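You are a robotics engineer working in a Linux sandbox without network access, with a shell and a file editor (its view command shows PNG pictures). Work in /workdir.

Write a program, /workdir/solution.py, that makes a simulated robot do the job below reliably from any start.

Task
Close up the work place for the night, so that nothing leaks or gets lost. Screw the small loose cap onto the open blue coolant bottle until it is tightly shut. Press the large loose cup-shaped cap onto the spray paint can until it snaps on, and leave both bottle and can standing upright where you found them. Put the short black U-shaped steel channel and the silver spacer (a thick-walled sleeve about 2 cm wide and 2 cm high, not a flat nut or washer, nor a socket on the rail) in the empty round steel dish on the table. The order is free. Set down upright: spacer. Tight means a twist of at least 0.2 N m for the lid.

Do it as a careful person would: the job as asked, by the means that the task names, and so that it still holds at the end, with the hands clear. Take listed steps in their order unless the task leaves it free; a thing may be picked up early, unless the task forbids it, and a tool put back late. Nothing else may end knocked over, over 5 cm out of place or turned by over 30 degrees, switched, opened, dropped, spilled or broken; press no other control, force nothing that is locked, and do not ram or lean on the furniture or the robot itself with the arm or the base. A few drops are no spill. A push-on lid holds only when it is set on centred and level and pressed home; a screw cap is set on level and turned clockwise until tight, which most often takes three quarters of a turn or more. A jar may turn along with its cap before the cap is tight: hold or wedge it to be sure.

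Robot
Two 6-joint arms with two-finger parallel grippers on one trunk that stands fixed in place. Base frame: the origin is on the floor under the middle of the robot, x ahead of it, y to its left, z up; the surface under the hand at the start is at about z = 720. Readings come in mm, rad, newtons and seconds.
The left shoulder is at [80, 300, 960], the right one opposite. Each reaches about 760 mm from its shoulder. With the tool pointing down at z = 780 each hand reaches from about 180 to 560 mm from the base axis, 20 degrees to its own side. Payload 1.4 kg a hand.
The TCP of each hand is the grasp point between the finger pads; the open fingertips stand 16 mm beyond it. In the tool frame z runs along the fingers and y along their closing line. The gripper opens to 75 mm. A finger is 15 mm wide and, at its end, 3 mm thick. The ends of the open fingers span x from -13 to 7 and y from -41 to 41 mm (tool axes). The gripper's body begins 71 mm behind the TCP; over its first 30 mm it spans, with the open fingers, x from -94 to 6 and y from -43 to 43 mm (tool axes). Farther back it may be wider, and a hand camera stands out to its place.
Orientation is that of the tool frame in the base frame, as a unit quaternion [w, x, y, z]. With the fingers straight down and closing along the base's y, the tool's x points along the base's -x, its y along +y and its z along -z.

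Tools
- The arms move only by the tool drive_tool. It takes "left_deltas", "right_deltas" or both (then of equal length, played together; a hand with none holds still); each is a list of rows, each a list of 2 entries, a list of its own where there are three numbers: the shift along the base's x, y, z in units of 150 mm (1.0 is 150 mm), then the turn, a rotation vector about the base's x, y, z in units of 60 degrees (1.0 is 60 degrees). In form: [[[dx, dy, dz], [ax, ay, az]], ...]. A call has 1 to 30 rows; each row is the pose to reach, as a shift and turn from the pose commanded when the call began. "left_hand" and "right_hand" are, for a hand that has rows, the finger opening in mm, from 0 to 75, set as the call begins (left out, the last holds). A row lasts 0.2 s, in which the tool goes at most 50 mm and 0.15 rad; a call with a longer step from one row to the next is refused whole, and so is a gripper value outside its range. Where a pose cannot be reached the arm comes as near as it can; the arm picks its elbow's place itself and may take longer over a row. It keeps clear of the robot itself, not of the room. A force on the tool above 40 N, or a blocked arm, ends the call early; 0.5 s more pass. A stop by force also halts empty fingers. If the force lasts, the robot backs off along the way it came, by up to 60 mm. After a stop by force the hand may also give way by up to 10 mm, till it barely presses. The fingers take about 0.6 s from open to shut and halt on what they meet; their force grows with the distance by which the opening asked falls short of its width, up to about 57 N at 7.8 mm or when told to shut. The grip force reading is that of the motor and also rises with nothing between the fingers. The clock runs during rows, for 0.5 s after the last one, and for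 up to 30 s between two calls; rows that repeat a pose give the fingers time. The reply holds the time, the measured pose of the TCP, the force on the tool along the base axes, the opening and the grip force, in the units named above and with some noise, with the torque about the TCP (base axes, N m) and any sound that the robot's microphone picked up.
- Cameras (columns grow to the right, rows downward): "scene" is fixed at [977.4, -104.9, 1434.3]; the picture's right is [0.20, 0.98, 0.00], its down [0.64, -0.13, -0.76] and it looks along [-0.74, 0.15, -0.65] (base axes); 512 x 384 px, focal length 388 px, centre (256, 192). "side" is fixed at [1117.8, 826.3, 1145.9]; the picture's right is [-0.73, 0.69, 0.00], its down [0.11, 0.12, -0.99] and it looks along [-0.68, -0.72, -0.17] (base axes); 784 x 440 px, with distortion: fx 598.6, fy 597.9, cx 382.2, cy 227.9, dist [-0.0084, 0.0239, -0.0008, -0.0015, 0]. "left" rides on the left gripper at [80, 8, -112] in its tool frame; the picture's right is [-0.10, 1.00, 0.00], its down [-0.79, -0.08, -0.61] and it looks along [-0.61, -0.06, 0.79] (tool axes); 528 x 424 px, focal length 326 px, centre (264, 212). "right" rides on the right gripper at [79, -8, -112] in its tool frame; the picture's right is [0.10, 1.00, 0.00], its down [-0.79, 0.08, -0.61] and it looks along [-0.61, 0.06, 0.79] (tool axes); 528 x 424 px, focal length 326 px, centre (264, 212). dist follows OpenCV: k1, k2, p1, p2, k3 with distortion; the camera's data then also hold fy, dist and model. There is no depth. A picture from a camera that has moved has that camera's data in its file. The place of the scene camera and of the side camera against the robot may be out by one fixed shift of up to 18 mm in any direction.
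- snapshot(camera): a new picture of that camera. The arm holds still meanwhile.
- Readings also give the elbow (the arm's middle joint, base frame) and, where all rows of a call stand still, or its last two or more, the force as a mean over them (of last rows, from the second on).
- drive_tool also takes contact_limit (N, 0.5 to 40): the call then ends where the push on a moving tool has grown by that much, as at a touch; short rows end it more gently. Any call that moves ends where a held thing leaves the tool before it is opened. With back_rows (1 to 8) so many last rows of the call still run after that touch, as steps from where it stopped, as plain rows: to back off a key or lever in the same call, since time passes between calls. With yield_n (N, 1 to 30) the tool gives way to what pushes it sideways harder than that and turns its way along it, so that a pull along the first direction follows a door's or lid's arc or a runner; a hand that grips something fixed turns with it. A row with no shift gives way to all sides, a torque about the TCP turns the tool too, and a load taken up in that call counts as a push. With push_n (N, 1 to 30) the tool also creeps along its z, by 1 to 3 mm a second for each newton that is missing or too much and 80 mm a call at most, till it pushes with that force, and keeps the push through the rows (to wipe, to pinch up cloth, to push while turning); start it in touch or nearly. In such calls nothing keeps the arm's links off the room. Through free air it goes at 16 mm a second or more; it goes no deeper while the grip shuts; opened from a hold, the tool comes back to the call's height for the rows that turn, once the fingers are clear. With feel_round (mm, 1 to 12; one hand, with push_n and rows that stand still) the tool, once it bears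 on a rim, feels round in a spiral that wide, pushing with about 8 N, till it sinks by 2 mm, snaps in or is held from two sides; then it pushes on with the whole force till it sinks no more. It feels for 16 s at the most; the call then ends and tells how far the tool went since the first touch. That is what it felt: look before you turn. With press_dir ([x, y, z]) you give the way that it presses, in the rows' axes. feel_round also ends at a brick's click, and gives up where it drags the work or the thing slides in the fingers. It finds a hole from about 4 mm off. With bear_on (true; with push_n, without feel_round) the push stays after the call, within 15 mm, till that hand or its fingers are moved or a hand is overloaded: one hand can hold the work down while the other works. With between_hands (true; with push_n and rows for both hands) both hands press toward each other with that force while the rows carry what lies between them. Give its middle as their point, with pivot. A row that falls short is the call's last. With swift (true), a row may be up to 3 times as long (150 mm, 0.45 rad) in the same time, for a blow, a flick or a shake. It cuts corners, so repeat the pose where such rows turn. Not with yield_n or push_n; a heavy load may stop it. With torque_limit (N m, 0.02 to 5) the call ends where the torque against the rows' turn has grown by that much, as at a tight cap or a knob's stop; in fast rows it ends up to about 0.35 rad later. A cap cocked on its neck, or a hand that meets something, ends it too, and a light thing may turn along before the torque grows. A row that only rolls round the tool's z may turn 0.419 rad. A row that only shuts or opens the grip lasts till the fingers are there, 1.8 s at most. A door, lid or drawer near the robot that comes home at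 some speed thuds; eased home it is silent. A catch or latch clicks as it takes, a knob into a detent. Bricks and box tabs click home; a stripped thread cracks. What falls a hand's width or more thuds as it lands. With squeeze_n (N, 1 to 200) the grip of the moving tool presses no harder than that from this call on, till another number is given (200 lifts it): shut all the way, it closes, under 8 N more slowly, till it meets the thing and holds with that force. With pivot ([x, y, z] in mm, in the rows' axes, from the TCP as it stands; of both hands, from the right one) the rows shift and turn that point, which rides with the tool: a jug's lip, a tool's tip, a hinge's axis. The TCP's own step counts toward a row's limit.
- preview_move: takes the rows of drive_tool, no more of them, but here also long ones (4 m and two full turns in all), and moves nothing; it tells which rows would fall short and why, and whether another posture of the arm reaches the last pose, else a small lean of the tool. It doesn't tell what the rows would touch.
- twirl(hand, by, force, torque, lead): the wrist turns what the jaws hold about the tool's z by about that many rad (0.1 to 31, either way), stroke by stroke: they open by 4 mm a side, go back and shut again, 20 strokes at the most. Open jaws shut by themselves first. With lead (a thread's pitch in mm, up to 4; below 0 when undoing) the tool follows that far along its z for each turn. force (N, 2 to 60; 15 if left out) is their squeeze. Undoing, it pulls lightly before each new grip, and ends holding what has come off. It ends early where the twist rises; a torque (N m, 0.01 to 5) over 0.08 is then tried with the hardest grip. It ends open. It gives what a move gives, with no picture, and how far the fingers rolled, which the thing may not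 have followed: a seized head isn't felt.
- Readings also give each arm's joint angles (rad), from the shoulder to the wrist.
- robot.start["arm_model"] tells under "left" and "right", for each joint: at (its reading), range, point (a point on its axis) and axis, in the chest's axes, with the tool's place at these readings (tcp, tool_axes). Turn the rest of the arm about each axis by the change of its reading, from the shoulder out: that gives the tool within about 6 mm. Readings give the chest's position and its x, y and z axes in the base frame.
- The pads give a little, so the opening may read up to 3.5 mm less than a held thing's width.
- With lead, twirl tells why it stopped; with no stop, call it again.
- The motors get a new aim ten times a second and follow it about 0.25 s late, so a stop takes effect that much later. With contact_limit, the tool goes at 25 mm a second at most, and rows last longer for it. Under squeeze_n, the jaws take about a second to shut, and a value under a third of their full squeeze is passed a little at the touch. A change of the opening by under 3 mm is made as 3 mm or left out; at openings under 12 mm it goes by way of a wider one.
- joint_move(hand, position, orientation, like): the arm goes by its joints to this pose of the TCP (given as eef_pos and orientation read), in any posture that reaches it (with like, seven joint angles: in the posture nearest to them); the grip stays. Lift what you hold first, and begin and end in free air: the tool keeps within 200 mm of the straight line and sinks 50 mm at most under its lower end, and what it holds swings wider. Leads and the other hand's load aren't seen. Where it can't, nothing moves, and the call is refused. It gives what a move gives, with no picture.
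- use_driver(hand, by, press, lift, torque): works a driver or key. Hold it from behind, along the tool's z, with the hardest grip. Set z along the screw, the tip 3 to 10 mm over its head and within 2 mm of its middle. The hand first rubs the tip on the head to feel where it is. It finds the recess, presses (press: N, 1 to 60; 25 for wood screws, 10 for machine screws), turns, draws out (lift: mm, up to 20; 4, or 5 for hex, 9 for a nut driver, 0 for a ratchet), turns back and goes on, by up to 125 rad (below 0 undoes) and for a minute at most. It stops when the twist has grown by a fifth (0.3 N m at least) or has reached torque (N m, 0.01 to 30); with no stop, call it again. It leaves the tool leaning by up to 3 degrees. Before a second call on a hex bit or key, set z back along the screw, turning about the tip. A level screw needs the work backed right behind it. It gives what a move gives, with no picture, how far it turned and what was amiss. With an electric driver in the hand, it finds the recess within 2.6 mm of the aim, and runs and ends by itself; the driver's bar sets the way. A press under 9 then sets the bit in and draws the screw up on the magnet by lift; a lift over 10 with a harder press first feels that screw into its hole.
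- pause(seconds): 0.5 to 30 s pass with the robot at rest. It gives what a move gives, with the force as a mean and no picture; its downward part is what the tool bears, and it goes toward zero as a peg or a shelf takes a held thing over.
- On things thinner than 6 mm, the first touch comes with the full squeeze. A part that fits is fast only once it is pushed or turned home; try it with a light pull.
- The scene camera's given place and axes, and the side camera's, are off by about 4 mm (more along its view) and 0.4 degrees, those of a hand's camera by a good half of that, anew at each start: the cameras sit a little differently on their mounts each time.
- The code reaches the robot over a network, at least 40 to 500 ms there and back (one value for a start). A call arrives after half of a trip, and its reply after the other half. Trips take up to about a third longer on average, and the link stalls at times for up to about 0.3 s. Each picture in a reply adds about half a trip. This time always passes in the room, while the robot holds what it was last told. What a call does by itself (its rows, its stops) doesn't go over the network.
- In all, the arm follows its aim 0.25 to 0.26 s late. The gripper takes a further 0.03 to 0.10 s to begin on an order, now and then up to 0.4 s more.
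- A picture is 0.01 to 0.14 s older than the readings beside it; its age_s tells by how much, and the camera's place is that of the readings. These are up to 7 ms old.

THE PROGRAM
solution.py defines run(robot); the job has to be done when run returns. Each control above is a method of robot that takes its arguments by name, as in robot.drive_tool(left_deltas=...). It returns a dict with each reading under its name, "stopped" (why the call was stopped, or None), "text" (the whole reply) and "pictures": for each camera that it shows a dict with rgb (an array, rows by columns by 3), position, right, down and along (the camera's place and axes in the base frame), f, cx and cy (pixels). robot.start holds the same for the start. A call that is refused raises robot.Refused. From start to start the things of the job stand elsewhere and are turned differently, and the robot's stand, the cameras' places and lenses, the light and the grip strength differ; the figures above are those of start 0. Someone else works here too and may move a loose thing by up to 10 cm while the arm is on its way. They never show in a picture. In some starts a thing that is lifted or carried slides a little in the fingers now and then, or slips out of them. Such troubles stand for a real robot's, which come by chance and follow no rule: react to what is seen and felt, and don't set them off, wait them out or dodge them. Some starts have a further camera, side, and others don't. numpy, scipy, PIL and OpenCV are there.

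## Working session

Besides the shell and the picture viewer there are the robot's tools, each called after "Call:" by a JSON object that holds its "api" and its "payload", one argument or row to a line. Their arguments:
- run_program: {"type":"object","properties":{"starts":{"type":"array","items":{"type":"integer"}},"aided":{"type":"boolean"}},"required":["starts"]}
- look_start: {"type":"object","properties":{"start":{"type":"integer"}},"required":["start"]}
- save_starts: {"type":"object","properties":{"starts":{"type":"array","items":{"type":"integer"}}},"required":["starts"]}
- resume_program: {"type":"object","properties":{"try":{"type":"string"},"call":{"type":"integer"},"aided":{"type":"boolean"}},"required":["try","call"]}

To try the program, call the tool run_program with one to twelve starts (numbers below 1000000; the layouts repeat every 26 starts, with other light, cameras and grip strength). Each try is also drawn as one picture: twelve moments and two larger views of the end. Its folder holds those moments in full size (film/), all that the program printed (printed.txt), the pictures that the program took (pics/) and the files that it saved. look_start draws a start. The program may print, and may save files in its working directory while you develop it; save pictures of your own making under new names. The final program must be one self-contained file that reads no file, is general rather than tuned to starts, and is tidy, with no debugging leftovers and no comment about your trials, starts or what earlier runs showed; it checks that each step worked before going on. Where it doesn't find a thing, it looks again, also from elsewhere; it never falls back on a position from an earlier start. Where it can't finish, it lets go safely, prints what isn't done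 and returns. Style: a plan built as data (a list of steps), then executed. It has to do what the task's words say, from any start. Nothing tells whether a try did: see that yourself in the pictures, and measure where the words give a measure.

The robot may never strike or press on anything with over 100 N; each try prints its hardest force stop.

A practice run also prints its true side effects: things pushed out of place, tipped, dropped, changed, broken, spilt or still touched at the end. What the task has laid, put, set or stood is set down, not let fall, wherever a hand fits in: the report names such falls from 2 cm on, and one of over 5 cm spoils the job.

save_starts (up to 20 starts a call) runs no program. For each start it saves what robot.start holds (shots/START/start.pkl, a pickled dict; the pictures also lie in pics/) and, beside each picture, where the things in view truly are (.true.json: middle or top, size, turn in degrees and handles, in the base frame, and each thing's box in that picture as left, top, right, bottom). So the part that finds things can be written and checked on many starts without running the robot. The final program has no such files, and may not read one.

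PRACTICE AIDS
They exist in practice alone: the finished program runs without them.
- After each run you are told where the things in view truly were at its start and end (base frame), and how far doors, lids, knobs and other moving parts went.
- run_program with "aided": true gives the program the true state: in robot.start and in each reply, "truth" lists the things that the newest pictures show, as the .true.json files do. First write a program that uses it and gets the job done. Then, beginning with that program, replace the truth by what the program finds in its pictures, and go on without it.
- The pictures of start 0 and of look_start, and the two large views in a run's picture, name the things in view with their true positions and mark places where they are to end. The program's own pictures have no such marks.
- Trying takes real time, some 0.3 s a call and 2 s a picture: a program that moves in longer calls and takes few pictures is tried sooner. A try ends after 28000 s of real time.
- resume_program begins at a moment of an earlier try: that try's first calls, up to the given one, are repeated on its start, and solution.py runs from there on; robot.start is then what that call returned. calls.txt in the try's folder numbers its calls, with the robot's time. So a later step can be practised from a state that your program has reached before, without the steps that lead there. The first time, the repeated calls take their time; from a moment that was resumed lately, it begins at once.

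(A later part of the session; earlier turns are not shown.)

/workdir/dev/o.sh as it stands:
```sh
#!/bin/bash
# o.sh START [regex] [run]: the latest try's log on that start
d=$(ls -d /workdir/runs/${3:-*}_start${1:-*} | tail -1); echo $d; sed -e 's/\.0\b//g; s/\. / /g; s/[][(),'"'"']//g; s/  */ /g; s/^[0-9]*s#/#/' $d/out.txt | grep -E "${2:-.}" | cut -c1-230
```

```bash
cd /workdir; cat src/a_geom.py src/b_shapes.py src/z_debug.py
```

```text
"""Close up the work place: fill the dish, cap the spray can, screw the coolant bottle shut.

Lengths are in mm, angles in degrees unless a name or a comment says otherwise.
"""
import collections
import functools
import heapq
import itertools

import cv2
import numpy as np
from scipy.optimize import least_squares
from scipy.spatial import ConvexHull
from scipy.spatial.transform import Rotation

TABLE = 720.0
UP = np.array([0.0, 0.0, 1.0])
SIDE = {"left": 1, "right": -1}
DEG = np.pi / 180


class Trouble(Exception):
    """A step could not be done or did not work."""


# ---------------------------------------------------------------- geometry

def rot_x(angle):
    c, s = np.cos(angle * DEG), np.sin(angle * DEG)
    return np.array([[1, 0, 0], [0, c, -s], [0, s, c]])


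def rot_y(angle):
    c, s = np.cos(angle * DEG), np.sin(angle * DEG)
    return np.array([[c, 0, s], [0, 1, 0], [-s, 0, c]])


def rot_z(angle):
    c, s = np.cos(angle * DEG), np.sin(angle * DEG)
    return np.array([[c, -s, 0], [s, c, 0], [0, 0, 1]])


def rot(vector):
    return cv2.Rodrigues(np.asarray(vector, float) * DEG)[0]


def rot_vector(matrix):
    return Rotation.from_matrix(matrix).as_rotvec() / DEG


def norm(vector):
    return np.linalg.norm(vector, axis=-1)


def bearing(vector):
    return np.arctan2(vector[1], vector[0]) / DEG


def wrap(angle, period=360):
    return (angle + period / 2) % period - period / 2


class Pose:
    """A place and an orientation."""

    def __init__(self, p, R=np.eye(3)):
        self.p, self.R = np.array(p, float), R

    def __matmul__(self, other):
        return Pose(self.out(other.p), self.R @ other.R)

    def inverse(self):
        return Pose(-self.p @ self.R, self.R.T)

    def out(self, points):
        return points @ self.R.T + self.p

    def into(self, points):
        return (points - self.p) @ self.R

    def shifted(self, shift):
        return Pose(self.p + shift, self.R)

    def turned(self, turn, centre):
        return Pose(centre + turn @ (self.p - centre), turn @ self.R)

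    def toward(self, other, part):
        turn = rot(part * rot_vector(other.R @ self.R.T))
        return Pose(self.p + part * (other.p - self.p), turn @ self.R)

    @property
    def yaw(self):
        return bearing(self.R[:, 0])

    @property
    def lean(self):
        return np.arccos(np.clip(self.R[2, 2], -1, 1)) / DEG


# ---------------------------------------------------------------- shapes

def box(xs, ys, zs):
    return np.array(list(itertools.product(xs, ys, zs)), float)


def loft(*sections):
    """Points on superellipses, each given as height, half length, half width and exponent."""
    angle = (np.arange(32) + 0.5) * np.pi / 16
    circle = np.c_[np.cos(angle), np.sin(angle)]
    return np.vstack([np.c_[circle * [a, b] / np.linalg.norm(circle, n, axis=1)[:, None], np.full(32, z)]
                      for z, a, b, n in sections])


def lathe(*profile):
    return loft(*[(z, r, r, 2) for z, r in profile])


# Where and how a thing is gripped. Skews are the turns allowed from closing along its x; a round thing has none.
Grip = collections.namedtuple("Grip", "height width openings squeeze leans skews", defaults=(30, (0,), ()))


class Solid:
    """A convex body with its faces and edges."""

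    def __init__(self, points):
        hull = ConvexHull(points)
        self.points = points[hull.vertices]
        self.planes = np.unique(hull.equations.round(4), axis=0)
        ends, faces = [], []
        for i, neighbours in enumerate(hull.neighbors):
            for k, j in enumerate(neighbours):
                pair = hull.equations[[i, j], :3]
                if j > i and pair[0] @ pair[1] < 0.99999:
                    ends.append(points[np.delete(hull.simplices[i], k)])
                    faces.append(pair)
        self.ends, self.faces = np.array(ends), np.array(faces)
        self.sharp = (self.faces[:, 0] * self.faces[:, 1]).sum(1) < 0.5

    def edges(self, eye):
        """The edges that show from the eye, and which of them are on the silhouette."""
        front = (self.faces * (eye - self.ends[:, :1])).sum(2) > 0
        rim = front[:, 0] != front[:, 1]
        shown = rim | (self.sharp & front[:, 0])
        return self.ends[shown], rim[shown]

    def hides(self, points, eye):
        depth = points @ self.planes[:, :3].T + self.planes[:, 3] + 0.2
        rate = (eye - points) @ self.planes[:, :3].T + 1e-9
        cut = -depth / rate
        return np.where(rate < 0, cut, 0).max(1).clip(0) < np.where(rate > 0, cut, 1).min(1)


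class Shape:
    """A thing made of convex bodies; its origin is the middle of its foot."""

    def __init__(self, bodies, colour, spots, share=0.7, period=0, inner=0.5, grip=None):
        self.solids = [Solid(points) for points in bodies]
        self.points = np.vstack([solid.points for solid in self.solids])
        self.height = self.points[:, 2].max()
        self.radius = norm(self.points[:, :2]).max()
        self.colour, self.spots, self.share = colour, spots, share    # so many of the spots have this colour
        self.period = period    # the turn after which it looks the same; 0 if it is round
        self.inner = inner      # the weight of edges within the silhouette
        self.grip = grip
        self.upright = None     # of a toppled thing: the pose that its upright shape has in this frame

    def toppled(self, turn, period, grip):
        """The same thing resting on another side."""
        points = self.points @ turn.T
        move = Pose(-np.r_[(points.max(0) + points.min(0))[:2] / 2, points[:, 2].min()], turn)
        shape = Shape([move.out(solid.points) for solid in self.solids], self.colour, move.out(self.spots),
                      self.share, period, self.inner, grip)
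        shape.upright = move
        return shape

    def distance(self, points):
        return np.min([(points @ solid.planes[:, :3].T + solid.planes[:, 3]).max(1) for solid in self.solids], axis=0)

    def outline(self, eye, count):
        """Evenly spread points on the visible edges, with their directions and weights."""
        parts = [solid.edges(eye) for solid in self.solids]
        ends, rim = (np.concatenate(column) for column in zip(*parts))
        owner = np.repeat(np.arange(len(parts)), [len(part[1]) for part in parts])
        along, ray = ends[:, 1] - ends[:, 0], ends[:, 0] - eye
        length = norm(np.cross(along, ray)) / norm(ray) ** 2 * (rim | (self.inner > 0))
        total = np.cumsum(length)
        at = (np.arange(count) + 0.5) / count * total[-1]
        i = np.searchsorted(total, at)
        points = ends[i, 1] - along[i] * ((total[i] - at) / length[i])[:, None]
        keep = np.ones(count, bool)
        for k, solid in enumerate(self.solids if len(parts) > 1 else []):
            keep &= (owner[i] == k) | ~solid.hides(points, eye)
        i = i[keep]
        return points[keep], along[i] / norm(along[i])[:, None], np.where(rim[i], 1.0, self.inner)


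class Bowl(Shape):
    """An open dish; the edge of its floor shows as far as the wall does not hide it."""

    def __init__(self, floor, *arguments, **options):
        super().__init__(*arguments, **options)
        self.floor = floor

    def outline(self, eye, count):
        angle = np.linspace(0, 2 * np.pi, count // 2, endpoint=False)
        along = np.c_[-np.sin(angle), np.cos(angle), 0 * angle]
        ring = np.cross(along, UP) * self.floor[1] + UP * self.floor[0]
        mouth = ring + (eye - ring) * (self.height - self.floor[0]) / (eye[2] - self.floor[0])
        shown = norm(mouth[:, :2]) < self.radius - 4
        inside = ring[shown], along[shown], np.full(shown.sum(), 1.5)
        return tuple(np.concatenate(pair) for pair in zip(super().outline(eye, count), inside))


LEANS = (0, -11, 11, -19, 19)
BOTTLE = loft((0, 55.8, 24.4, 3.5), (5, 58.8, 27.4, 3.5), (146, 59.3, 27.9, 3.5), (162, 54.8, 26, 3),
              (172, 44, 23, 2.6), (186, 29, 20.5, 2.2), (199, 17, 16.5, 2))
CAN = [lathe((2, 31.8), (146, 31.8)), lathe((146, 31.7), (158, 25.6), (166, 17)),
       lathe((164, 16), (169.5, 16)), lathe((168, 7.2), (178.5, 7))]
CAP = lathe((0, 19.3), (20, 19.3), (21.5, 17.8))
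CAN_FROM_ABOVE = Shape(CAN, "any", lathe((158, 20))[::8])
NECK = Shape([lathe((200, 16.4), (214.6, 16.3))], "blue", box((-7, 7), (-7, 7), (210,)), inner=1.0)
CAPPED_BOTTLE = Shape([BOTTLE, CAP + 205 * UP], "red", box((-8, 8), (-8, 8), (212, 221)), period=180,
                      grip=Grip(221, 40, (68,)))
SHAPES = {
    "bottle": Shape([BOTTLE, lathe((198, 16.4), (214.6, 16.3))], "blue", box((-14, 14), (0,), (155, 175, 190)),
                    period=180, grip=Grip(216, 34, (64,))),
    "can": Shape(CAN, "blue", lathe((139, 32))[::2], share=0.3),
    "dish": Bowl((13, 63), [lathe((0, 55.5), (42, 74.4))], "grey", lathe((20, 45))[::4], inner=1.0),
    "cap": Shape([CAP], "red", box((-8, 8), (-8, 8), (6, 16)), inner=0, grip=Grip(17, 40, (68, 56))),
    "cup": Shape([lathe((0, 32.4), (46, 30.5), (50, 29.6), (51.5, 27.5))], "plain", box((-14, 14), (-14, 14), (14, 38)),
                 grip=Grip(38, 66, (75,), 40)),
    "channel": Shape([box((-24, -22), (-17, 17), (0, 26)), box((22, 24), (-17, 17), (0, 26)),
                      box((-23, 23), (-17, 17), (0, 2))], "dark", box((-23, 23), (-9, 9), (8, 18)),
                     share=0.5, period=180, grip=Grip(19, 48, (72, 62), 30, LEANS, (0, -14, 14))),
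    "spacer": Shape([lathe((0, 9.9), (20, 9.9)), lathe((20, 3.3), (20.1, 3.3))], "grey", box((-4, 4), (-4, 4), (6, 14)),
                    inner=1.0, grip=Grip(17, 20, (50, 36), 25, LEANS)),
}
TOPPLED = {
    "channel": [SHAPES["channel"].toppled(rot_x(180), 180, SHAPES["channel"].grip),
                SHAPES["channel"].toppled(rot_x(90), 360, SHAPES["channel"].grip._replace(height=22)),
                SHAPES["channel"].toppled(rot_z(90) @ rot_y(90), 360, Grip(40, 34, (64, 52), 30, LEANS, (0,)))],
    "spacer": [SHAPES["spacer"].toppled(rot_x(90), 360, Grip(14, 20, (50, 36), 25, (0,), (0,)))],
}


def fingers(width):
    """The tips and the roots of both fingers, as convex bodies in the tool frame."""
    waist = box((-25, 6), (0, 9.5), (-9,))
    tip = np.vstack([box((0, 6.3), (0, 4.3), (16,)), waist])
    root = np.vstack([waist, box((-78, 6), (0, 30), (-58, -72))])
    return [(body + [0, width / 2, 0]) * [1, side, 1] for body in (tip, root) for side in (1, -1)]


GRIPPER_BODY = box((-94, 6), (-55, 55), (-66, -101))




# ================================================================ development logging
import pickle, sys, time, traceback
sys.path.insert(0,'/workdir/dev')
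from base import things
np.set_printoptions(precision=1,suppress=True,linewidth=200)
DBG=dict(log=[],truth={},t=0,n=0)
class Spy:
    def __init__(s,robot): s.robot=robot; s.start=robot.start; s.Refused=robot.Refused
    def __getattr__(s,name):
        def call(**kw):
            r=getattr(s.robot,name)(**kw); DBG['n']+=1
            if r.get('truth'): DBG['truth'].update(things(r['truth']))
            if 'time' in r: DBG['t']=r['time']
            if name=='snapshot': DBG['pic']=r['pictures'][kw['camera']]
            else:
                ex=[l for l in r['text'].split('\n') if not l.startswith(('stops so far','left_','right_','chest','time','left joints','right joints'))]
                if ex: say('  |',' | '.join(ex)[:260])
            return r
        return call
def say(*a): print(f"{DBG['t']:.0f}s#{DBG['n']}",*a)
def tr(n):
    t=DBG['truth'].get(n)
    return f"T{np.array(t['centre'][:2]+[t['foot_top_z'][0]]).astype(int)} y{t['yaw']:.0f} t{t['tilt']}" if t else ''
def hook(cls,name,after=None,before=None):
    f=getattr(cls,name)
    def g(s,*a,**k):
        if before: before(s,*a,**k)
        r=f(s,*a,**k)
        if after: after(r,s,*a,**k)
        return r
    setattr(cls,name,g); return g
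def pk(p): return None if p is None else (p.p.copy(),p.R.copy())
def _take(v,room,cam):
    e=dict(cam=cam,pic=DBG['pic'],pose=pk(v.pose),tool=pk(getattr(v,'tool',None)),read=pk(v.read),width=getattr(v,'width',0),truth=dict(DBG['truth']),n=DBG['n'],
           places={n:pk(p) for n,p in room.places.items()},loads={h:(a.load.name,pk(a.load.pose)) for h,a in room.arms.items() if a.load},tag='',fits=[])
    v.entry=e; DBG['log'].append(e)
hook(Room,'take',_take)
def _sight(r,room,v,name,guess,reach,*a,**k):
    if r: DBG['last']=r[0]
    else: DBG['last']=None
hook(Room,'sight',_sight)
hook(View,'fit',lambda r,v,*a,**k: DBG.__setitem__('fit',r))
def _look(r,room,v,name,*a,**k):
    e=v.entry; s=DBG['last']; e['tag']+=' look '+name
    if s: e['fits'].append((name,pk(s.pose),s.quality))
    say(f"  [{len(DBG['log'])-1}] look",v.camera[0],name,'' if r else 'FAILED',*((s.pose.p,f'y{s.pose.yaw:.0f} q{s.quality:.2f} s{s.shown:.2f}') if s else ()),tr(name))
hook(Room,'look',_look)
def _load(v,room,arm):
    l=arm.load; P=v.tool@l.pose; q=v.fit(l.shape,P,v.open,np.zeros(6)).quality; v.entry['tag']='load '+l.name; v.entry['fits'].append((l.name,pk(P),q))
    say(f"  [{len(DBG['log'])-1}] load",l.name,'pinch',l.pose.into(PINCH),f'tilt{tilt_for(l):.1f} q{q:.2f} w{arm.width}',P.p,tr(l.name))
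hook(Room,'look_at_load',_load)
hook(Room,'survey',lambda r,room: say('survey',*[a.error for a in room.arms.values()],*[f"{n}{p.p[:2].round().astype(int)}" for n,p in room.places.items()]))
hook(Room,'refind',lambda r,room,n: say('refound',n,room.places[n].p,round(room.places[n].yaw),([SHAPES[n]]+TOPPLED.get(n,[])+[CAPPED_BOTTLE]).index(room.shapes[n]),tr(n)))
hook(Job,'approach',lambda g,job,n,c: say('at',n,g.arm.hand,f'h{g.heading:.0f} t{g.tilt} l{g.lean} o{g.opening}',g.arm.pose.p-g.pose(job.room.places[n]).p,tr(n)))
hook(Job,'let_go',lambda r,job,arm,**k: say('let go',*[n+tr(n) for n in DBG['was']]),lambda job,arm,**k: (DBG.__setitem__('was',[arm.load.name] if arm.load else []),say('release',*[tr(n) for n in DBG['was']])))
hook(Arm,'press',lambda r,arm,pose,f: say('  press',f,arm.pose.p-pose.p,arm.value('wrist_force'),tr('cup')) if 'snap' in arm.link.heard or f>30 else 0)
hook(Planner,'working_spot',lambda r,job: r[1] and say('spot',r[1].p,round(r[1].yaw),'stay' if r[1] is job.room.places['bottle'] else 'MOVE'))
hook(Job,'hold_bottle',lambda r,job,l: say('hold',job.room.places['bottle'].into(job.right.goal.out(PINCH)),job.right.pose.p-job.right.goal.p,'w',job.right.width,tr('bottle')))
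hook(Job,'neck',lambda r,job,v,*a: say('  neck',r,f"q{DBG['fit'].quality:.2f} rel",(r-(v.tool@job.left.load.pose).p),'true',np.subtract(DBG['truth']['bottle']['centre'],DBG['truth']['cap']['centre'])[:2] if DBG['truth'] else ''))
hook(Job,'seat_cap',lambda r,job,h: say('seated',round(h),tr('cap'),tr('bottle')))
def _line(r,arm,*a,**k):
    if 'tq' in DBG: DBG['tq'].append(int(100*arm.value('torque')[2]))
hook(Arm,'line',_line)
hook(Job,'tighten',lambda r,job,*s: say('tight',*DBG.pop('tq'),tr('cap'),tr('bottle')),lambda job,*s: DBG.__setitem__('tq',[]))
hook(Job,'clear_hands',None,lambda job: 'tq' in DBG and say('tq',*DBG.pop('tq')))
hook(Arm,'touch',lambda r,arm,g,**k: say('  touch',round(r.p[2]-g.p[2],1),tr(arm.load.name) if arm.load else ''))
DBG['trace']=[]
hook(Arm,'swing',lambda r,arm,q: DBG['trace'].append(('swing',arm.hand,q,inverse(arm.hand,arm.read))))
hook(Arm,'settle',lambda r,arm,g,*a,**k: DBG['trace'].append(('settle',arm.hand,arm.joints(g),inverse(arm.hand,arm.read),arm.pose.p-g.p,k.get('free',True))))
def _slip(job):
    for arm in job.room.arms.values():
        if arm.load and not arm.holds():
            n=arm.load.name; job.room.link.robot.pause(seconds=1.5); job.room.take(arm.hand); job.room.take('scene')
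            say('SLIP',n,'at',(arm.pose@arm.load.pose).p,tr(n),DBG['truth'].get(n,{}).get('size'))
hook(Job,'clear_hands',None,_slip)
hook(Arm,'enter',lambda r,arm,g: r or say('BLOCKED',arm.pose.p-g.p,arm.value('wrist_force')))
_run=run
def run(robot):
    sys.stdout=open('out.txt','w',buffering=1)
    try: _run(Spy(robot))
    except SystemExit: pass
    except Exception: print(traceback.format_exc()[-900:])
    finally: say('end; cpu',round(time.process_time())); pickle.dump(DBG['log'],open('log.pkl','wb')); pickle.dump(DBG['trace'],open('trace.pkl','wb'))
```

Call:
{"api": "run_program", "payload": {
  "starts": [0,4,6,8,9],
  "aided": true
}}

```text
start 0: the program ran to its end; ended at 453 s after 209 calls; force stops 0; side effects: none; picture: runs/031_start0/film.png
truly, at the start (base frame, mm): coolant bottle middle [430.0, 225.0, 831.0], turned -151.0 degrees; spray can middle [346.0, -219.0, 809.0], turned -113.0 degrees; steel channel middle [333.0, -127.0, 733.0], turned 113.0 degrees; dish top [562.0, -40.0, 734.0], turned 83.0 degrees; steel spacer middle [349.0, -12.0, 730.0], turned -147.0 degrees; lid middle [520.0, -220.0, 746.0], turned -90.0 degrees; cross screwdriver middle [615.0, -400.0, 735.0], turned -86.0 degrees; lid middle [540.0, 200.0, 731.0], turned -90.0 degrees; flat screwdriver middle [665.0, -420.0, 735.0], turned -83.0 degrees; washer middle [600.0, 290.0, 721.0], turned -90.0 degrees; washer middle [600.0, 350.0, 721.0], turned -90.0 degrees; steel parts dish middle [562.0, -40.0, 741.0], turned 83.0 degrees; washer middle [608.0, 320.0, 721.0], turned -90.0 degrees; nut middle [607.0, 454.0, 724.0], turned -40.0 degrees; nut middle [601.0, 482.0, 724.0], turned -65.0 degrees; sponge middle [750.0, -330.0, 736.0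]
truly, at the end (base frame, mm): coolant bottle middle [432.0, 222.0, 832.0], turned -151.0 degrees; spray can middle [346.0, -219.0, 809.0], turned -113.0 degrees; steel channel middle [578.0, -32.0, 747.0], turned 117.0 degrees; dish top [562.0, -40.0, 734.0], turned 83.0 degrees; steel spacer middle [528.0, -58.0, 744.0], turned -163.0 degrees; lid middle [346.0, -219.0, 893.0], turned -113.0 degrees; lid middle [432.0, 222.0, 936.0], turned 90.0 degrees; washer middle [600.0, 290.0, 721.0], turned -90.0 degrees; washer middle [600.0, 350.0, 721.0], turned -90.0 degrees; washer middle [608.0, 320.0, 721.0], turned -90.0 degrees; cross screwdriver middle [615.0, -400.0, 735.0], turned -86.0 degrees
truly, parts that move: pliers handle turns from 0 (shut) to 28 (open) degrees: 0 at the start, 0 to 0 on the way, 0 at the end

start 4: the program ran to its end; ended at 448 s after 221 calls; force stops 0; side effects: spacer tipped; picture: runs/031_start4/film.png
truly, at the start (base frame, mm): coolant bottle middle [460.0, 258.0, 831.0], turned 70.0 degrees; spray can middle [407.0, -211.0, 809.0], turned -79.0 degrees; steel channel middle [375.0, -77.0, 733.0], turned 57.0 degrees; dish top [543.0, -35.0, 734.0], turned 120.0 degrees; steel spacer middle [483.0, 145.0, 730.0], turned 60.0 degrees; lid middle [520.0, -220.0, 746.0], turned -90.0 degrees; cross screwdriver middle [615.0, -400.0, 735.0], turned -86.0 degrees; lid middle [540.0, 200.0, 731.0], turned -90.0 degrees; flat screwdriver middle [665.0, -420.0, 735.0], turned -83.0 degrees; washer middle [600.0, 290.0, 721.0], turned -90.0 degrees; steel parts dish middle [543.0, -35.0, 741.0], turned 120.0 degrees; washer middle [600.0, 350.0, 721.0], turned -90.0 degrees; washer middle [608.0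, 320.0, 721.0], turned -90.0 degrees; nut middle [607.0, 454.0, 724.0], turned -40.0 degrees; nut middle [601.0, 482.0, 724.0], turned -65.0 degrees; sponge middle [750.0, -330.0, 736.0]
truly, at the end (base frame, mm): coolant bottle middle [460.0, 258.0, 831.0], turned 70.0 degrees; spray can middle [407.0, -211.0, 809.0], turned -79.0 degrees; steel channel middle [561.0, -44.0, 747.0], turned 55.0 degrees; dish top [543.0, -35.0, 734.0], turned 120.0 degrees; steel spacer middle [417.0, 125.0, 730.0], turned -110.0 degrees; lid middle [407.0, -211.0, 893.0], turned -115.0 degrees; lid middle [546.0, 145.0, 731.0], turned -67.0 degrees; washer middle [600.0, 290.0, 721.0], turned -90.0 degrees; washer middle [600.0, 350.0, 721.0], turned -90.0 degrees; washer middle [608.0, 320.0, 721.0], turned -90.0 degrees; cross screwdriver middle [615.0, -400.0, 735.0], turned -86.0 degrees
truly, parts that move: pliers handle turns from 0 (shut) to 28 (open) degrees: 0 at the start, 0 to 0 on the way, 0 at the end

start 6: the program ran to its end; ended at 563 s after 260 calls; force stops 0; side effects: motor oil tipped; motor oil was pushed out of place; picture: runs/031_start6/film.png
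truly, at the start (base frame, mm): coolant bottle middle [484.0, 101.0, 831.0], turned 119.0 degrees; spray can middle [499.0, -345.0, 809.0], turned -158.0 degrees; steel channel middle [480.0, -74.0, 733.0], turned -160.0 degrees; dish top [648.0, -108.0, 734.0], turned -149.0 degrees; steel spacer middle [505.0, -147.0, 730.0], turned 25.0 degrees; lid middle [620.0, -270.0, 746.0], turned -90.0 degrees; lid middle [640.0, 150.0, 731.0], turned -90.0 degrees; washer middle [700.0, 300.0, 721.0], turned -90.0 degrees; washer middle [700.0, 240.0, 721.0], turned -90.0 degrees; washer middle [708.0, 270.0, 721.0], turned -90.0 degrees; steel parts dish middle [648.0, -108.0, 741.0], turned -149.0 degrees; nut middle [707.0, 404.0, 724.0], turned -40.0 degrees; nut middle [701.0, 432.0, 724.0], turned -65.0 degrees; nut middle [695.0, 460.0, 724.0], turned -90.0 degrees; cross screwdriver middle [715.0, -450.0, 735.0], turned -86.0 degrees; socket middle [712.0, 536.0, 742.0], turned -90.0 degrees
truly, at the end (base frame, mm): coolant bottle middle [653.0, 178.0, 749.0], turned 152.0 degrees; spray can middle [500.0, -345.0, 809.0], turned -158.0 degrees; steel channel middle [666.0, -103.0, 747.0], turned 107.0 degrees; dish top [648.0, -108.0, 734.0], turned -149.0 degrees; steel spacer middle [622.0, -117.0, 744.0], turned 14.0 degrees; lid middle [500.0, -345.0, 893.0], turned -84.0 degrees
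truly, parts that move: pliers handle turns from 0 (shut) to 28 (open) degrees: 0 at the start, 0 to 0 on the way, 0 at the end

start 8: the program ran to its end; ended at 621 s after 277 calls; force stops 0; side effects: none; picture: runs/031_start8/film.png
truly, at the start (base frame, mm): coolant bottle middle [427.0, 231.0, 831.0], turned -11.0 degrees; spray can middle [416.0, -186.0, 809.0], turned 58.0 degrees; steel channel middle [463.0, -22.0, 733.0], turned 49.0 degrees; dish top [614.0, 16.0, 734.0], turned -166.0 degrees; steel spacer middle [382.0, 116.0, 730.0], turned -17.0 degrees; lid middle [570.0, -220.0, 746.0], turned -90.0 degrees; cross screwdriver middle [665.0, -400.0, 735.0], turned -86.0 degrees; lid middle [590.0, 200.0, 731.0], turned -90.0 degrees; flat screwdriver middle [715.0, -420.0, 735.0], turned -83.0 degrees; washer middle [650.0, 290.0, 721.0], turned -90.0 degrees; washer middle [650.0, 350.0, 721.0], turned -90.0 degrees; washer middle [658.0, 320.0, 721.0], turned -90.0 degrees; steel parts dish middle [614.0, 16.0, 741.0], turned -166.0 degrees; nut middle [657.0, 454.0, 724.0], turned -40.0 degrees; nut middle [651.0, 482.0, 724.0], turned -65.0 degrees; insulating tape middle [675.0, -585.0, 729.0], turned -90.0 degrees
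truly, at the end (base frame, mm): coolant bottle middle [429.0, 229.0, 832.0], turned -17.0 degrees; spray can middle [417.0, -186.0, 809.0], turned 58.0 degrees; steel channel middle [635.0, 8.0, 747.0], turned 63.0 degrees; dish top [614.0, 16.0, 734.0], turned -166.0 degrees; steel spacer middle [593.0, 29.0, 744.0], turned -15.0 degrees; lid middle [429.0, 229.0, 936.0], turned 1.0 degrees; lid middle [417.0, -186.0, 893.0], turned -111.0 degrees
truly, parts that move: pliers handle turns from 0 (shut) to 28 (open) degrees: 0 at the start, 0 to 0 on the way, 0 at the end

start 9: the program ran to its end; ended at 725 s after 342 calls; force stops 0; side effects: none; picture: runs/031_start9/film.png
truly, at the start (base frame, mm): coolant bottle middle [429.0, 255.0, 831.0], turned -178.0 degrees; spray can middle [543.0, -176.0, 809.0], turned 109.0 degrees; steel channel middle [432.0, -100.0, 733.0], turned -4.0 degrees; dish top [614.0, -26.0, 734.0], turned 179.0 degrees; steel spacer middle [475.0, -32.0, 730.0], turned -172.0 degrees; lid middle [570.0, -270.0, 746.0], turned -90.0 degrees; cross screwdriver middle [665.0, -450.0, 735.0], turned -86.0 degrees; lid middle [590.0, 150.0, 731.0], turned -90.0 degrees; steel parts dish middle [614.0, -26.0, 741.0], turned 179.0 degrees; flat screwdriver middle [715.0, -470.0, 735.0], turned -83.0 degrees; washer middle [650.0, 300.0, 721.0], turned -90.0 degrees; washer middle [658.0, 270.0, 721.0], turned -90.0 degrees; nut middle [657.0, 404.0, 724.0], turned -40.0 degrees; nut middle [651.0, 432.0, 724.0], turned -65.0 degrees; nut middle [645.0, 460.0, 724.0], turned -90.0 degrees; sponge middle [800.0, -380.0, 736.0]
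truly, at the end (base frame, mm): coolant bottle middle [428.0, 256.0, 832.0], turned 176.0 degrees; spray can middle [543.0, -176.0, 809.0], turned 109.0 degrees; steel channel middle [627.0, -21.0, 747.0], turned -63.0 degrees; dish top [614.0, -26.0, 734.0], turned 179.0 degrees; steel spacer middle [582.0, -44.0, 744.0], turned -148.0 degrees; lid middle [543.0, -176.0, 893.0], turned -153.0 degrees; lid middle [591.0, 156.0, 731.0], turned -29.0 degrees
truly, parts that move: pliers handle turns from 0 (shut) to 28 (open) degrees: 0 at the start, 0 to 0 on the way, 0 at the end
```

```bash
cd /workdir; dev/o.sh 4 | cut -c1-200 | tail -n +2 | head -90
```

```text
#17 survey -3.1 2.7 2.9 -0.6 1.5 3.3 -1.6 0.7 1.4 1.1 -1.2 1.2 bottle460 259 can 405 -212 cap540 201 channel373 -77 cup 519 -219 dish542 -35 spacer483 146
#21 8 look l channel 374 -93 721. y57 q0.65 s1.00 T375 -77 720 y57 t0
#24 9 look l channel 376.5 -92.5 723.9 y59 q0.69 s1.00 T375 -77 720 y57 t0
#26 at channel left h-33 t25 l0 o72 1.3 -1.1 2.7 T375 -77 720 y57 t0
#30 10 load channel pinch -0.4 -5.8 18.8 tilt23.4 q0.79 w47.6 366.9 -81 749.5 T367 -69 742 y56 t3
#33 11 load channel pinch -0.3 -10.3 17.8 tilt18.6 q0.81 w47.6 510.8 -15.3 795.3 T509 -6 780 y55 t16
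#33 11 look l dish 539.8 -42.2 730 y-0 q0.79 s0.80 T543 -35 720 y120 t0
#36 12 load channel pinch -0.4 -10.4 17.8 tilt19.5 q0.64 w47.6 555.5 -50.7 755.4 T556 -39 739 y55 t13
#38 touch 6.9 T560 -44 734 y55 t15
#38 release T560 -44 734 y55 t15
#41 let go channelT561 -44 734 y55 t0
#43 13 look l channel 559.4 -54.9 743.5 y56 q0.69 s1.00 T561 -44 734 y55 t0
#50 15 look l spacer 482 142.3 725 y-0 q0.83 s1.00 T483 145 720 y60 t0
#53 16 look l spacer 480.8 140 726.8 y-0 q0.76 s1.00 T483 145 720 y60 t0
#54 at spacer left h25 t20 l11 o50 0.4 0.3 0.5 T483 145 720 y60 t0
#58 17 load spacer pinch 0.2 0.4 22.5 tilt19.8 q0.80 w18.4 476.1 145.3 758 T478 149 749 y60 t10
#59 | stopped in row 7 left hand: the held thing left the tool; the commanded pose is now the measured one
Trouble in trying to stand the spacer in the dish: stopped in row 7 left hand: the held thing left the tool; the commanded pose is now the measured one.
#62 SLIP spacer at 456.2 83.2 793.4 T417 125 717 y-110 t90 20 19 20
#81 refound spacer 414.6 131.7 720 70 1 T417 125 717 y-110 t90
Trouble in trying to stand the spacer in the dish: there is no way to take the spacer and go on with it.
Trouble in trying to stand the spacer in the dish: there is no way to take the spacer and go on with it.
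Trouble in trying to stand the spacer in the dish: there is no way to take the spacer and go on with it.
#98 28 look r cup 515 -225.2 727.5 y0 q0.59 s1.00 T 520 -220 720 y-90 t0
#100 29 look r cup 515.4 -227 726.6 y0 q0.67 s1.00 T 520 -220 720 y-90 t0
#102 at cup right h40 t10 l0 o75 0.7 -0.1 1.6 T 520 -220 720 y-90 t0
#106 30 load cup pinch -3.8 -1.5 43.6 tilt9.7 q0.81 w64.6 515.3 -225.6 754.4 T 518 -223 752 y-90 t1
#110 31 load cup pinch -3.2 -2.6 43.3 tilt10.2 q0.74 w64.6 409.1 -212.6 947.7 T 411 -213 945 y-116 t1
#110 31 look r can 405.8 -210.5 719.4 y-0 q0.90 s0.64 T 407 -211 720 y-79 t0
#118 | heard: snap
#118 press 21 -1 -0.7 -1.3 -2.5 -0.5 18.8 T 407 -211 867 y-115 t0
#119 press 26 -1.9 -1.8 -1.4 -1.2 0.1 23.2 T 407 -211 867 y-115 t0
#120 press 0 -0.9 -0.1 3.9 -1.4 -0.4 0.3 T 407 -211 867 y-115 t0
#120 release T 407 -211 867 y-115 t0
#123 let go cupT 407 -211 867 y-115 t0
#125 spot 459.7 259.3 720 70 stay
#129 33 look l cap 536.8 197.7 726.7 y0 q0.90 s1.00 T540 200 720 y-90 t0
#131 34 look l cap 536.5 194.8 727.9 y0 q0.87 s1.00 T540 200 720 y-90 t0
#132 at cap left h18 t15 l0 o68 -1 0.8 -0.3 T540 200 720 y-90 t0
#136 35 load cap pinch -0.2 -0.5 17.5 tilt15.7 q0.93 w38.6 531.4 196.6 757.8 T535 202 749 y-90 t1
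Trouble in trying to screw the cap onto the bottle: there is no way to bring the cap to the bottle.
#141 36 load cap pinch 0.3 -0.7 17.1 tilt14.6 q0.87 w38.6 539.5 142.5 738.4 T544 148 730 y-97 t1
#143 touch 7 T545 146 720 y-97 t1
#143 release T545 146 720 y-97 t1
#146 let go capT545 146 720 y-97 t0
#148 spot 459.7 259.3 720 70 stay
#152 37 look l cap 540.8 139.4 727.7 y0 q0.91 s1.00 T545 146 720 y-97 t0
#154 38 look l cap 540.6 139.5 728.9 y-0 q0.93 s1.00 T545 146 720 y-97 t0
#155 at cap left h12 t20 l0 o68 -0.4 -0.2 -1.5 T545 146 720 y-97 t0
#159 39 load cap pinch 0.2 -0.4 14.8 tilt20.3 q0.96 w38.6 537.3 141.3 763.1 T542 147 753 y-96 t1
Trouble in trying to screw the cap onto the bottle: there is no way to bring the cap to the bottle.
#164 40 load cap pinch -0.5 -0.7 15.6 tilt19.3 q0.87 w38.6 539.7 139.5 736.6 T544 146 728 y-96 t0
#166 touch 8.2 T545 144 721 y-97 t1
#166 release T545 144 721 y-97 t1
#169 let go capT545 144 720 y-97 t0
#171 spot 459.7 259.3 720 70 stay
#175 41 look l cap 541 138.5 728.2 y-0 q0.92 s1.00 T545 144 720 y-97 t0
#178 42 look l cap 541.2 138.7 728.6 y0 q0.92 s1.00 T545 144 720 y-97 t0
#180 at cap left h-4 t20 l0 o68 -0.5 0.3 -1.2 T545 144 720 y-97 t0
#184 43 load cap pinch 0.4 -0.4 15.1 tilt20.3 q0.89 w38.9 535.4 141.6 759 T540 146 749 y-97 t1
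Trouble in trying to screw the cap onto the bottle: there is no way to bring the cap to the bottle.
#189 44 load cap pinch -0.1 -0.6 15.6 tilt19.3 q0.87 w38.9 541.4 140.3 736.6 T546 145 728 y-82 t0
#191 touch 8.1 T545 143 721 y-82 t1
#191 release T545 143 721 y-82 t1
#194 let go capT545 143 720 y-82 t0
#196 spot 459.7 259.3 720 70 stay
#200 45 look l cap 540.8 137.7 728.1 y0 q0.92 s1.00 T545 143 720 y-82 t0
#202 46 look l cap 541.1 138.6 728.4 y0 q0.92 s1.00 T545 143 720 y-82 t0
#203 at cap left h-4 t20 l0 o68 -0.6 -1.1 0.5 T545 143 720 y-82 t0
#207 47 load cap pinch 0.5 -0.4 16.4 tilt19.8 q0.90 w38.4 536.7 139.8 760.5 T541 144 750 y-82 t1
Trouble in trying to screw the cap onto the bottle: there is no way to bring the cap to the bottle.
#212 48 load cap pinch 0.5 -0.7 16.5 tilt20.1 q0.88 w38.4 541.5 137.6 739.3 T546 144 730 y-67 t0
#214 touch 8.8 T546 144 720 y-67 t0
#214 release T546 144 720 y-67 t0
#217 let go capT546 145 720 y-67 t0
Not done: stand the spacer in the dish; screw the cap onto the bottle.
#221 end; cpu 77
```

```bash
cd /workdir; dev/o.sh 6 | cut -c1-200 | tail -n +2 | awk '/spot/{p=1} p' | head -70; echo; dev/o.sh 9 'Trouble|spot|hold|SLIP|BLOCK|Not done|refound' | cut -c1-200
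```

```text
#106 spot 481.9 101.4 720 44 MOVE
#109 28 look l bottle 482.4 96.5 721.1 y115 q0.72 s0.67 T484 101 720 y119 t0
#111 29 look l bottle 482.1 96.9 721.6 y115 q0.74 s0.73 T484 101 720 y119 t0
#113 at bottle left h19 t20 l0 o64 -1.3 0.9 -3.4 T484 101 720 y119 t0
#122 touch 3.9 T483 102 720 y46 t1
#122 release T483 102 720 y46 t1
#125 let go bottleT481 102 720 y46 t0
#127 30 look l bottle 480.5 102.4 725.1 y44 q0.81 s0.81 T481 102 720 y46 t0
#131 31 look l cap 644.4 148.3 721.7 y0 q0.78 s1.00 T640 150 720 y-90 t0
#133 32 look l cap 643.6 148.2 724.8 y-0 q0.77 s1.00 T640 150 720 y-90 t0
#135 at cap left h-29 t30 l0 o68 0.6 -0.5 2.7 T640 150 720 y-90 t0
#139 33 load cap pinch 3.9 -2.5 15.5 tilt29.7 q0.94 w38.7 632 152.1 751.3 T633 151 740 y-90 t2
#142 34 load cap pinch 4.1 -2.6 15.4 tilt30 q0.92 w38.7 481.6 103.8 1003 T486 106 992 y-86 t1
#142 34 look l bottle 475.7 101.1 729.2 y38 q0.79 s0.44 T481 102 720 y46 t0
#151 hold -15 -5.4 125 -0.2 0.4 1 w 56.8 T483 101 720 y44 t1
#153 36 load cap pinch 3.5 -2.1 15.8 tilt29.3 q0.84 w38.7 476.2 102.3 983.7 T480 106 974 y-71 t1
#153 neck 475.5 99.5 952.2 q0.69 rel -0.7 -2.8 -31.5 true 3 -5.
#157 touch -0.3 T480 109 944 y-71 t0
#159 37 load cap pinch 3.5 -2 15.8 tilt29 q0.85 w38.7 475.8 106.5 984.3 T479 110 975 y-71 t0
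#159 neck 475.7 100.7 951.9 q0.67 rel -0.1 -5.8 -32.4 true 4 -9.
#166 touch -0.2 T482 103 928 y-71 t1
#166 seated -11 T482 103 928 y-71 t1 T483 102 720 y42 t1
#222 tight 15 11 10 8 12 16 9 9 8 -4 -5 -2 9 5 11 15 13 14 13 9 10 -3 -9 -10 10 9 13 10 11 11 21 27 38 40 38 -6 -6 -9 43 45 65 -3 T485 100 924 y15 t2 T486 97 720 y39 t2
#222 release T485 100 924 y15 t2
#225 let go capT485 100 924 y15 t2
#232 38 look l bottle 484.7 91.1 728.1 y43 q0.83 s0.72 T488 95 720 y39 t0
#237 40 look l bottle 485.9 93.9 727.5 y37 q0.85 s0.58 T488 95 720 y39 t0
#241 41 look l bottle 486.5 94.8 727.3 y37 q0.81 s0.64 T488 95 720 y39 t0
#243 at bottle left h-70 t25 l0 o68 0.6 0.6 -2.7 T488 95 720 y39 t0
#247 | left hand out of reach approached as far as the arm can: row 10 row 10: joint 4 at its end 1 is at the shoulder; short by 3 mm and 0.087 rad
#249 | left hand out of reach approached as far as the arm can: row 2 row 2: joint 4 at its end 1 is at the shoulder; short by 2 mm and 0.105 rad
#250 | left hand out of reach approached as far as the arm can: row 2 row 2: joint 4 at its end 1 is at the shoulder; short by 2 mm and 0.105 rad
#251 | left hand out of reach approached as far as the arm can: row 2 row 2: joint 4 at its end 1 is at the shoulder; short by 2 mm and 0.105 rad
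#252 touch 1.2 T498 96 719 y-12 t5
#252 release T498 96 719 y-12 t5
#255 | left hand out of reach approached as far as the arm can: row 1 row 1: joint 4 at its end 1 is at the shoulder; short by 8 mm and 0 rad
#255 let go bottleT504 95 719 y-13 t2
#257 42 look l bottle 500.8 95 726.7 y165 q0.73 s0.69 T504 95 719 y-13 t2
#258 | heard: thud
All is done.
#260 end; cpu 43

/workdir/runs/031_start9
#36 refound channel 451.9 -191.4 720 -5 0 T 456 -188 720 y-5 t0
#120 refound can 539.3 -178.2 720 0 0 T 543 -176 720 y109 t0
#135 refound can 539.4 -177.5 720 0 0 T 543 -176 720 y109 t0
#150 refound can 539.5 -174.1 720 0 0 T 543 -176 720 y109 t0
#165 refound can 539.6 -174.8 720 0 0 T 543 -176 720 y109 t0
Trouble in trying to press the cup onto the can: the can could not be approached.
#205 spot 425.3 256.7 720 57 MOVE
Trouble in trying to screw the cap onto the bottle: there is no way to bring the cap to the bottle.
#248 spot 424.9 255.9 716.9 60 stay
Trouble in trying to screw the cap onto the bottle: there is no way to bring the cap to the bottle.
#272 spot 424.9 255.9 716.9 60 stay
Trouble in trying to screw the cap onto the bottle: there is no way to bring the cap to the bottle.
#296 spot 424.9 255.9 716.9 60 stay
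Trouble in trying to screw the cap onto the bottle: there is no way to bring the cap to the bottle.
Not done: screw the cap onto the bottle.
```

```bash
cd /workdir; dev/o.sh 9 | cut -c1-200 | awk '/look . cup/{p=1} p' | head -36; cat dev/vf.py
```

```text
#95 30 look r cup 568 -276.2 721.2 y-0 q0.76 s0.57 T 570 -270 720 y-90 t0
#98 31 look r cup 569.1 -268.7 717.2 y-0 q0.81 s1.00 T 570 -270 720 y-90 t0
#100 at cup right h78 t40 l0 o75 2.2 0.5 1.2 T 570 -270 720 y-90 t0
#104 32 load cup pinch 0 0.6 39.1 tilt40.6 q0.81 w64.2 567.6 -268.1 748.6 T 569 -270 750 y-90 t1
#107 33 load cup pinch -0 0.5 39.1 tilt40.3 q0.88 w64.2 538.3 -179.3 945.7 T 540 -181 942 y-154 t1
#107 33 look r can FAILED T 543 -176 720 y109 t0
#120 refound can 539.3 -178.2 720 0 0 T 543 -176 720 y109 t0
#122 41 load cup pinch -0 0.6 39 tilt40.4 q0.89 w64.2 538.6 -180.4 945.3 T 540 -182 942 y-155 t1
#122 41 look r can FAILED T 543 -176 720 y109 t0
#135 refound can 539.4 -177.5 720 0 0 T 543 -176 720 y109 t0
#137 49 load cup pinch -0 0.5 39.1 tilt40.3 q0.89 w64.2 538.3 -179.6 945.4 T 540 -182 942 y-155 t1
#137 49 look r can FAILED T 543 -176 720 y109 t0
#150 refound can 539.5 -174.1 720 0 0 T 543 -176 720 y109 t0
#152 57 load cup pinch -0 0.5 39.1 tilt40.3 q0.89 w64.2 538.6 -175.9 944.9 T 540 -178 941 y-154 t1
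#152 57 look r can FAILED T 543 -176 720 y109 t0
#165 refound can 539.6 -174.8 720 0 0 T 543 -176 720 y109 t0
Trouble in trying to press the cup onto the can: the can could not be approached.
#171 65 load cup pinch 0 0.5 39.3 tilt40 q0.84 w64.2 456.5 -119.2 740.9 T 459 -124 736 y157 t1
#173 touch 4.4 T 459 -124 720 y156 t0
#173 release T 459 -124 720 y156 t0
#176 let go cupT 459 -124 720 y156 t0
#180 66 look r cup 452.9 -117.8 725.9 y-0 q0.74 s0.80 T 459 -124 720 y156 t0
#183 67 look r cup 454.4 -119.2 724.7 y-0 q0.71 s1.00 T 459 -124 720 y156 t0
#184 at cup right h-35 t30 l0 o75 -0.1 -0.3 -1.3 T 459 -124 720 y156 t0
#188 68 load cup pinch -0.5 0.5 38.1 tilt30.3 q0.75 w64.2 451 -121.7 756.5 T 454 -127 751 y156 t1
#191 69 load cup pinch -0.4 0.4 37.8 tilt31 q0.92 w64.2 539 -174.5 943.5 T 541 -174 940 y-154 t2
#191 69 look r can 539.4 -175.3 721.8 y-0 q0.77 s0.52 T 543 -176 720 y109 t0
#198 | heard: snap
#198 press 16 -1.9 1.1 -2.6 2.1 -0.8 14.5 T 543 -176 866 y-153 t1
#199 press 21 -3.6 1.1 -3.2 2.3 -0.1 19.9 T 543 -176 867 y-153 t0
#200 press 0 1.4 1.1 7 2.3 0 2.2 T 543 -176 867 y-153 t0
#200 release T 543 -176 867 y-153 t0
#203 let go cupT 543 -176 867 y-153 t0
#205 spot 425.3 256.7 720 57 MOVE
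#208 71 look l bottle 425.2 257 721 y6 q0.79 s0.67 T429 255 720 y-178 t0
#210 72 look l bottle 425.4 258.4 720.2 y4 q0.77 s0.70 T429 255 720 y-178 t0
import sys; sys.path.insert(0,'/workdir/dev')
from lib import *
# vf.py cols scale run:start:id ... : logged pictures with the fits drawn in
c=int(sys.argv[1]); k=float(sys.argv[2]); ims=[]
for a in sys.argv[3:]:
    r,s,i=a.split(':'); e=load(r,s)[int(i)]; v=View(e['pic']); v.pose=Pose(*e['pose'])
    ims.append(drawfit(v,e['pic']['rgb'],[(SHAPES[n],Pose(*p),(0,255,0)) for n,p,q in e['fits']],k))
mont(ims,c,'/workdir/v/a.png',sys.argv[3:])
```

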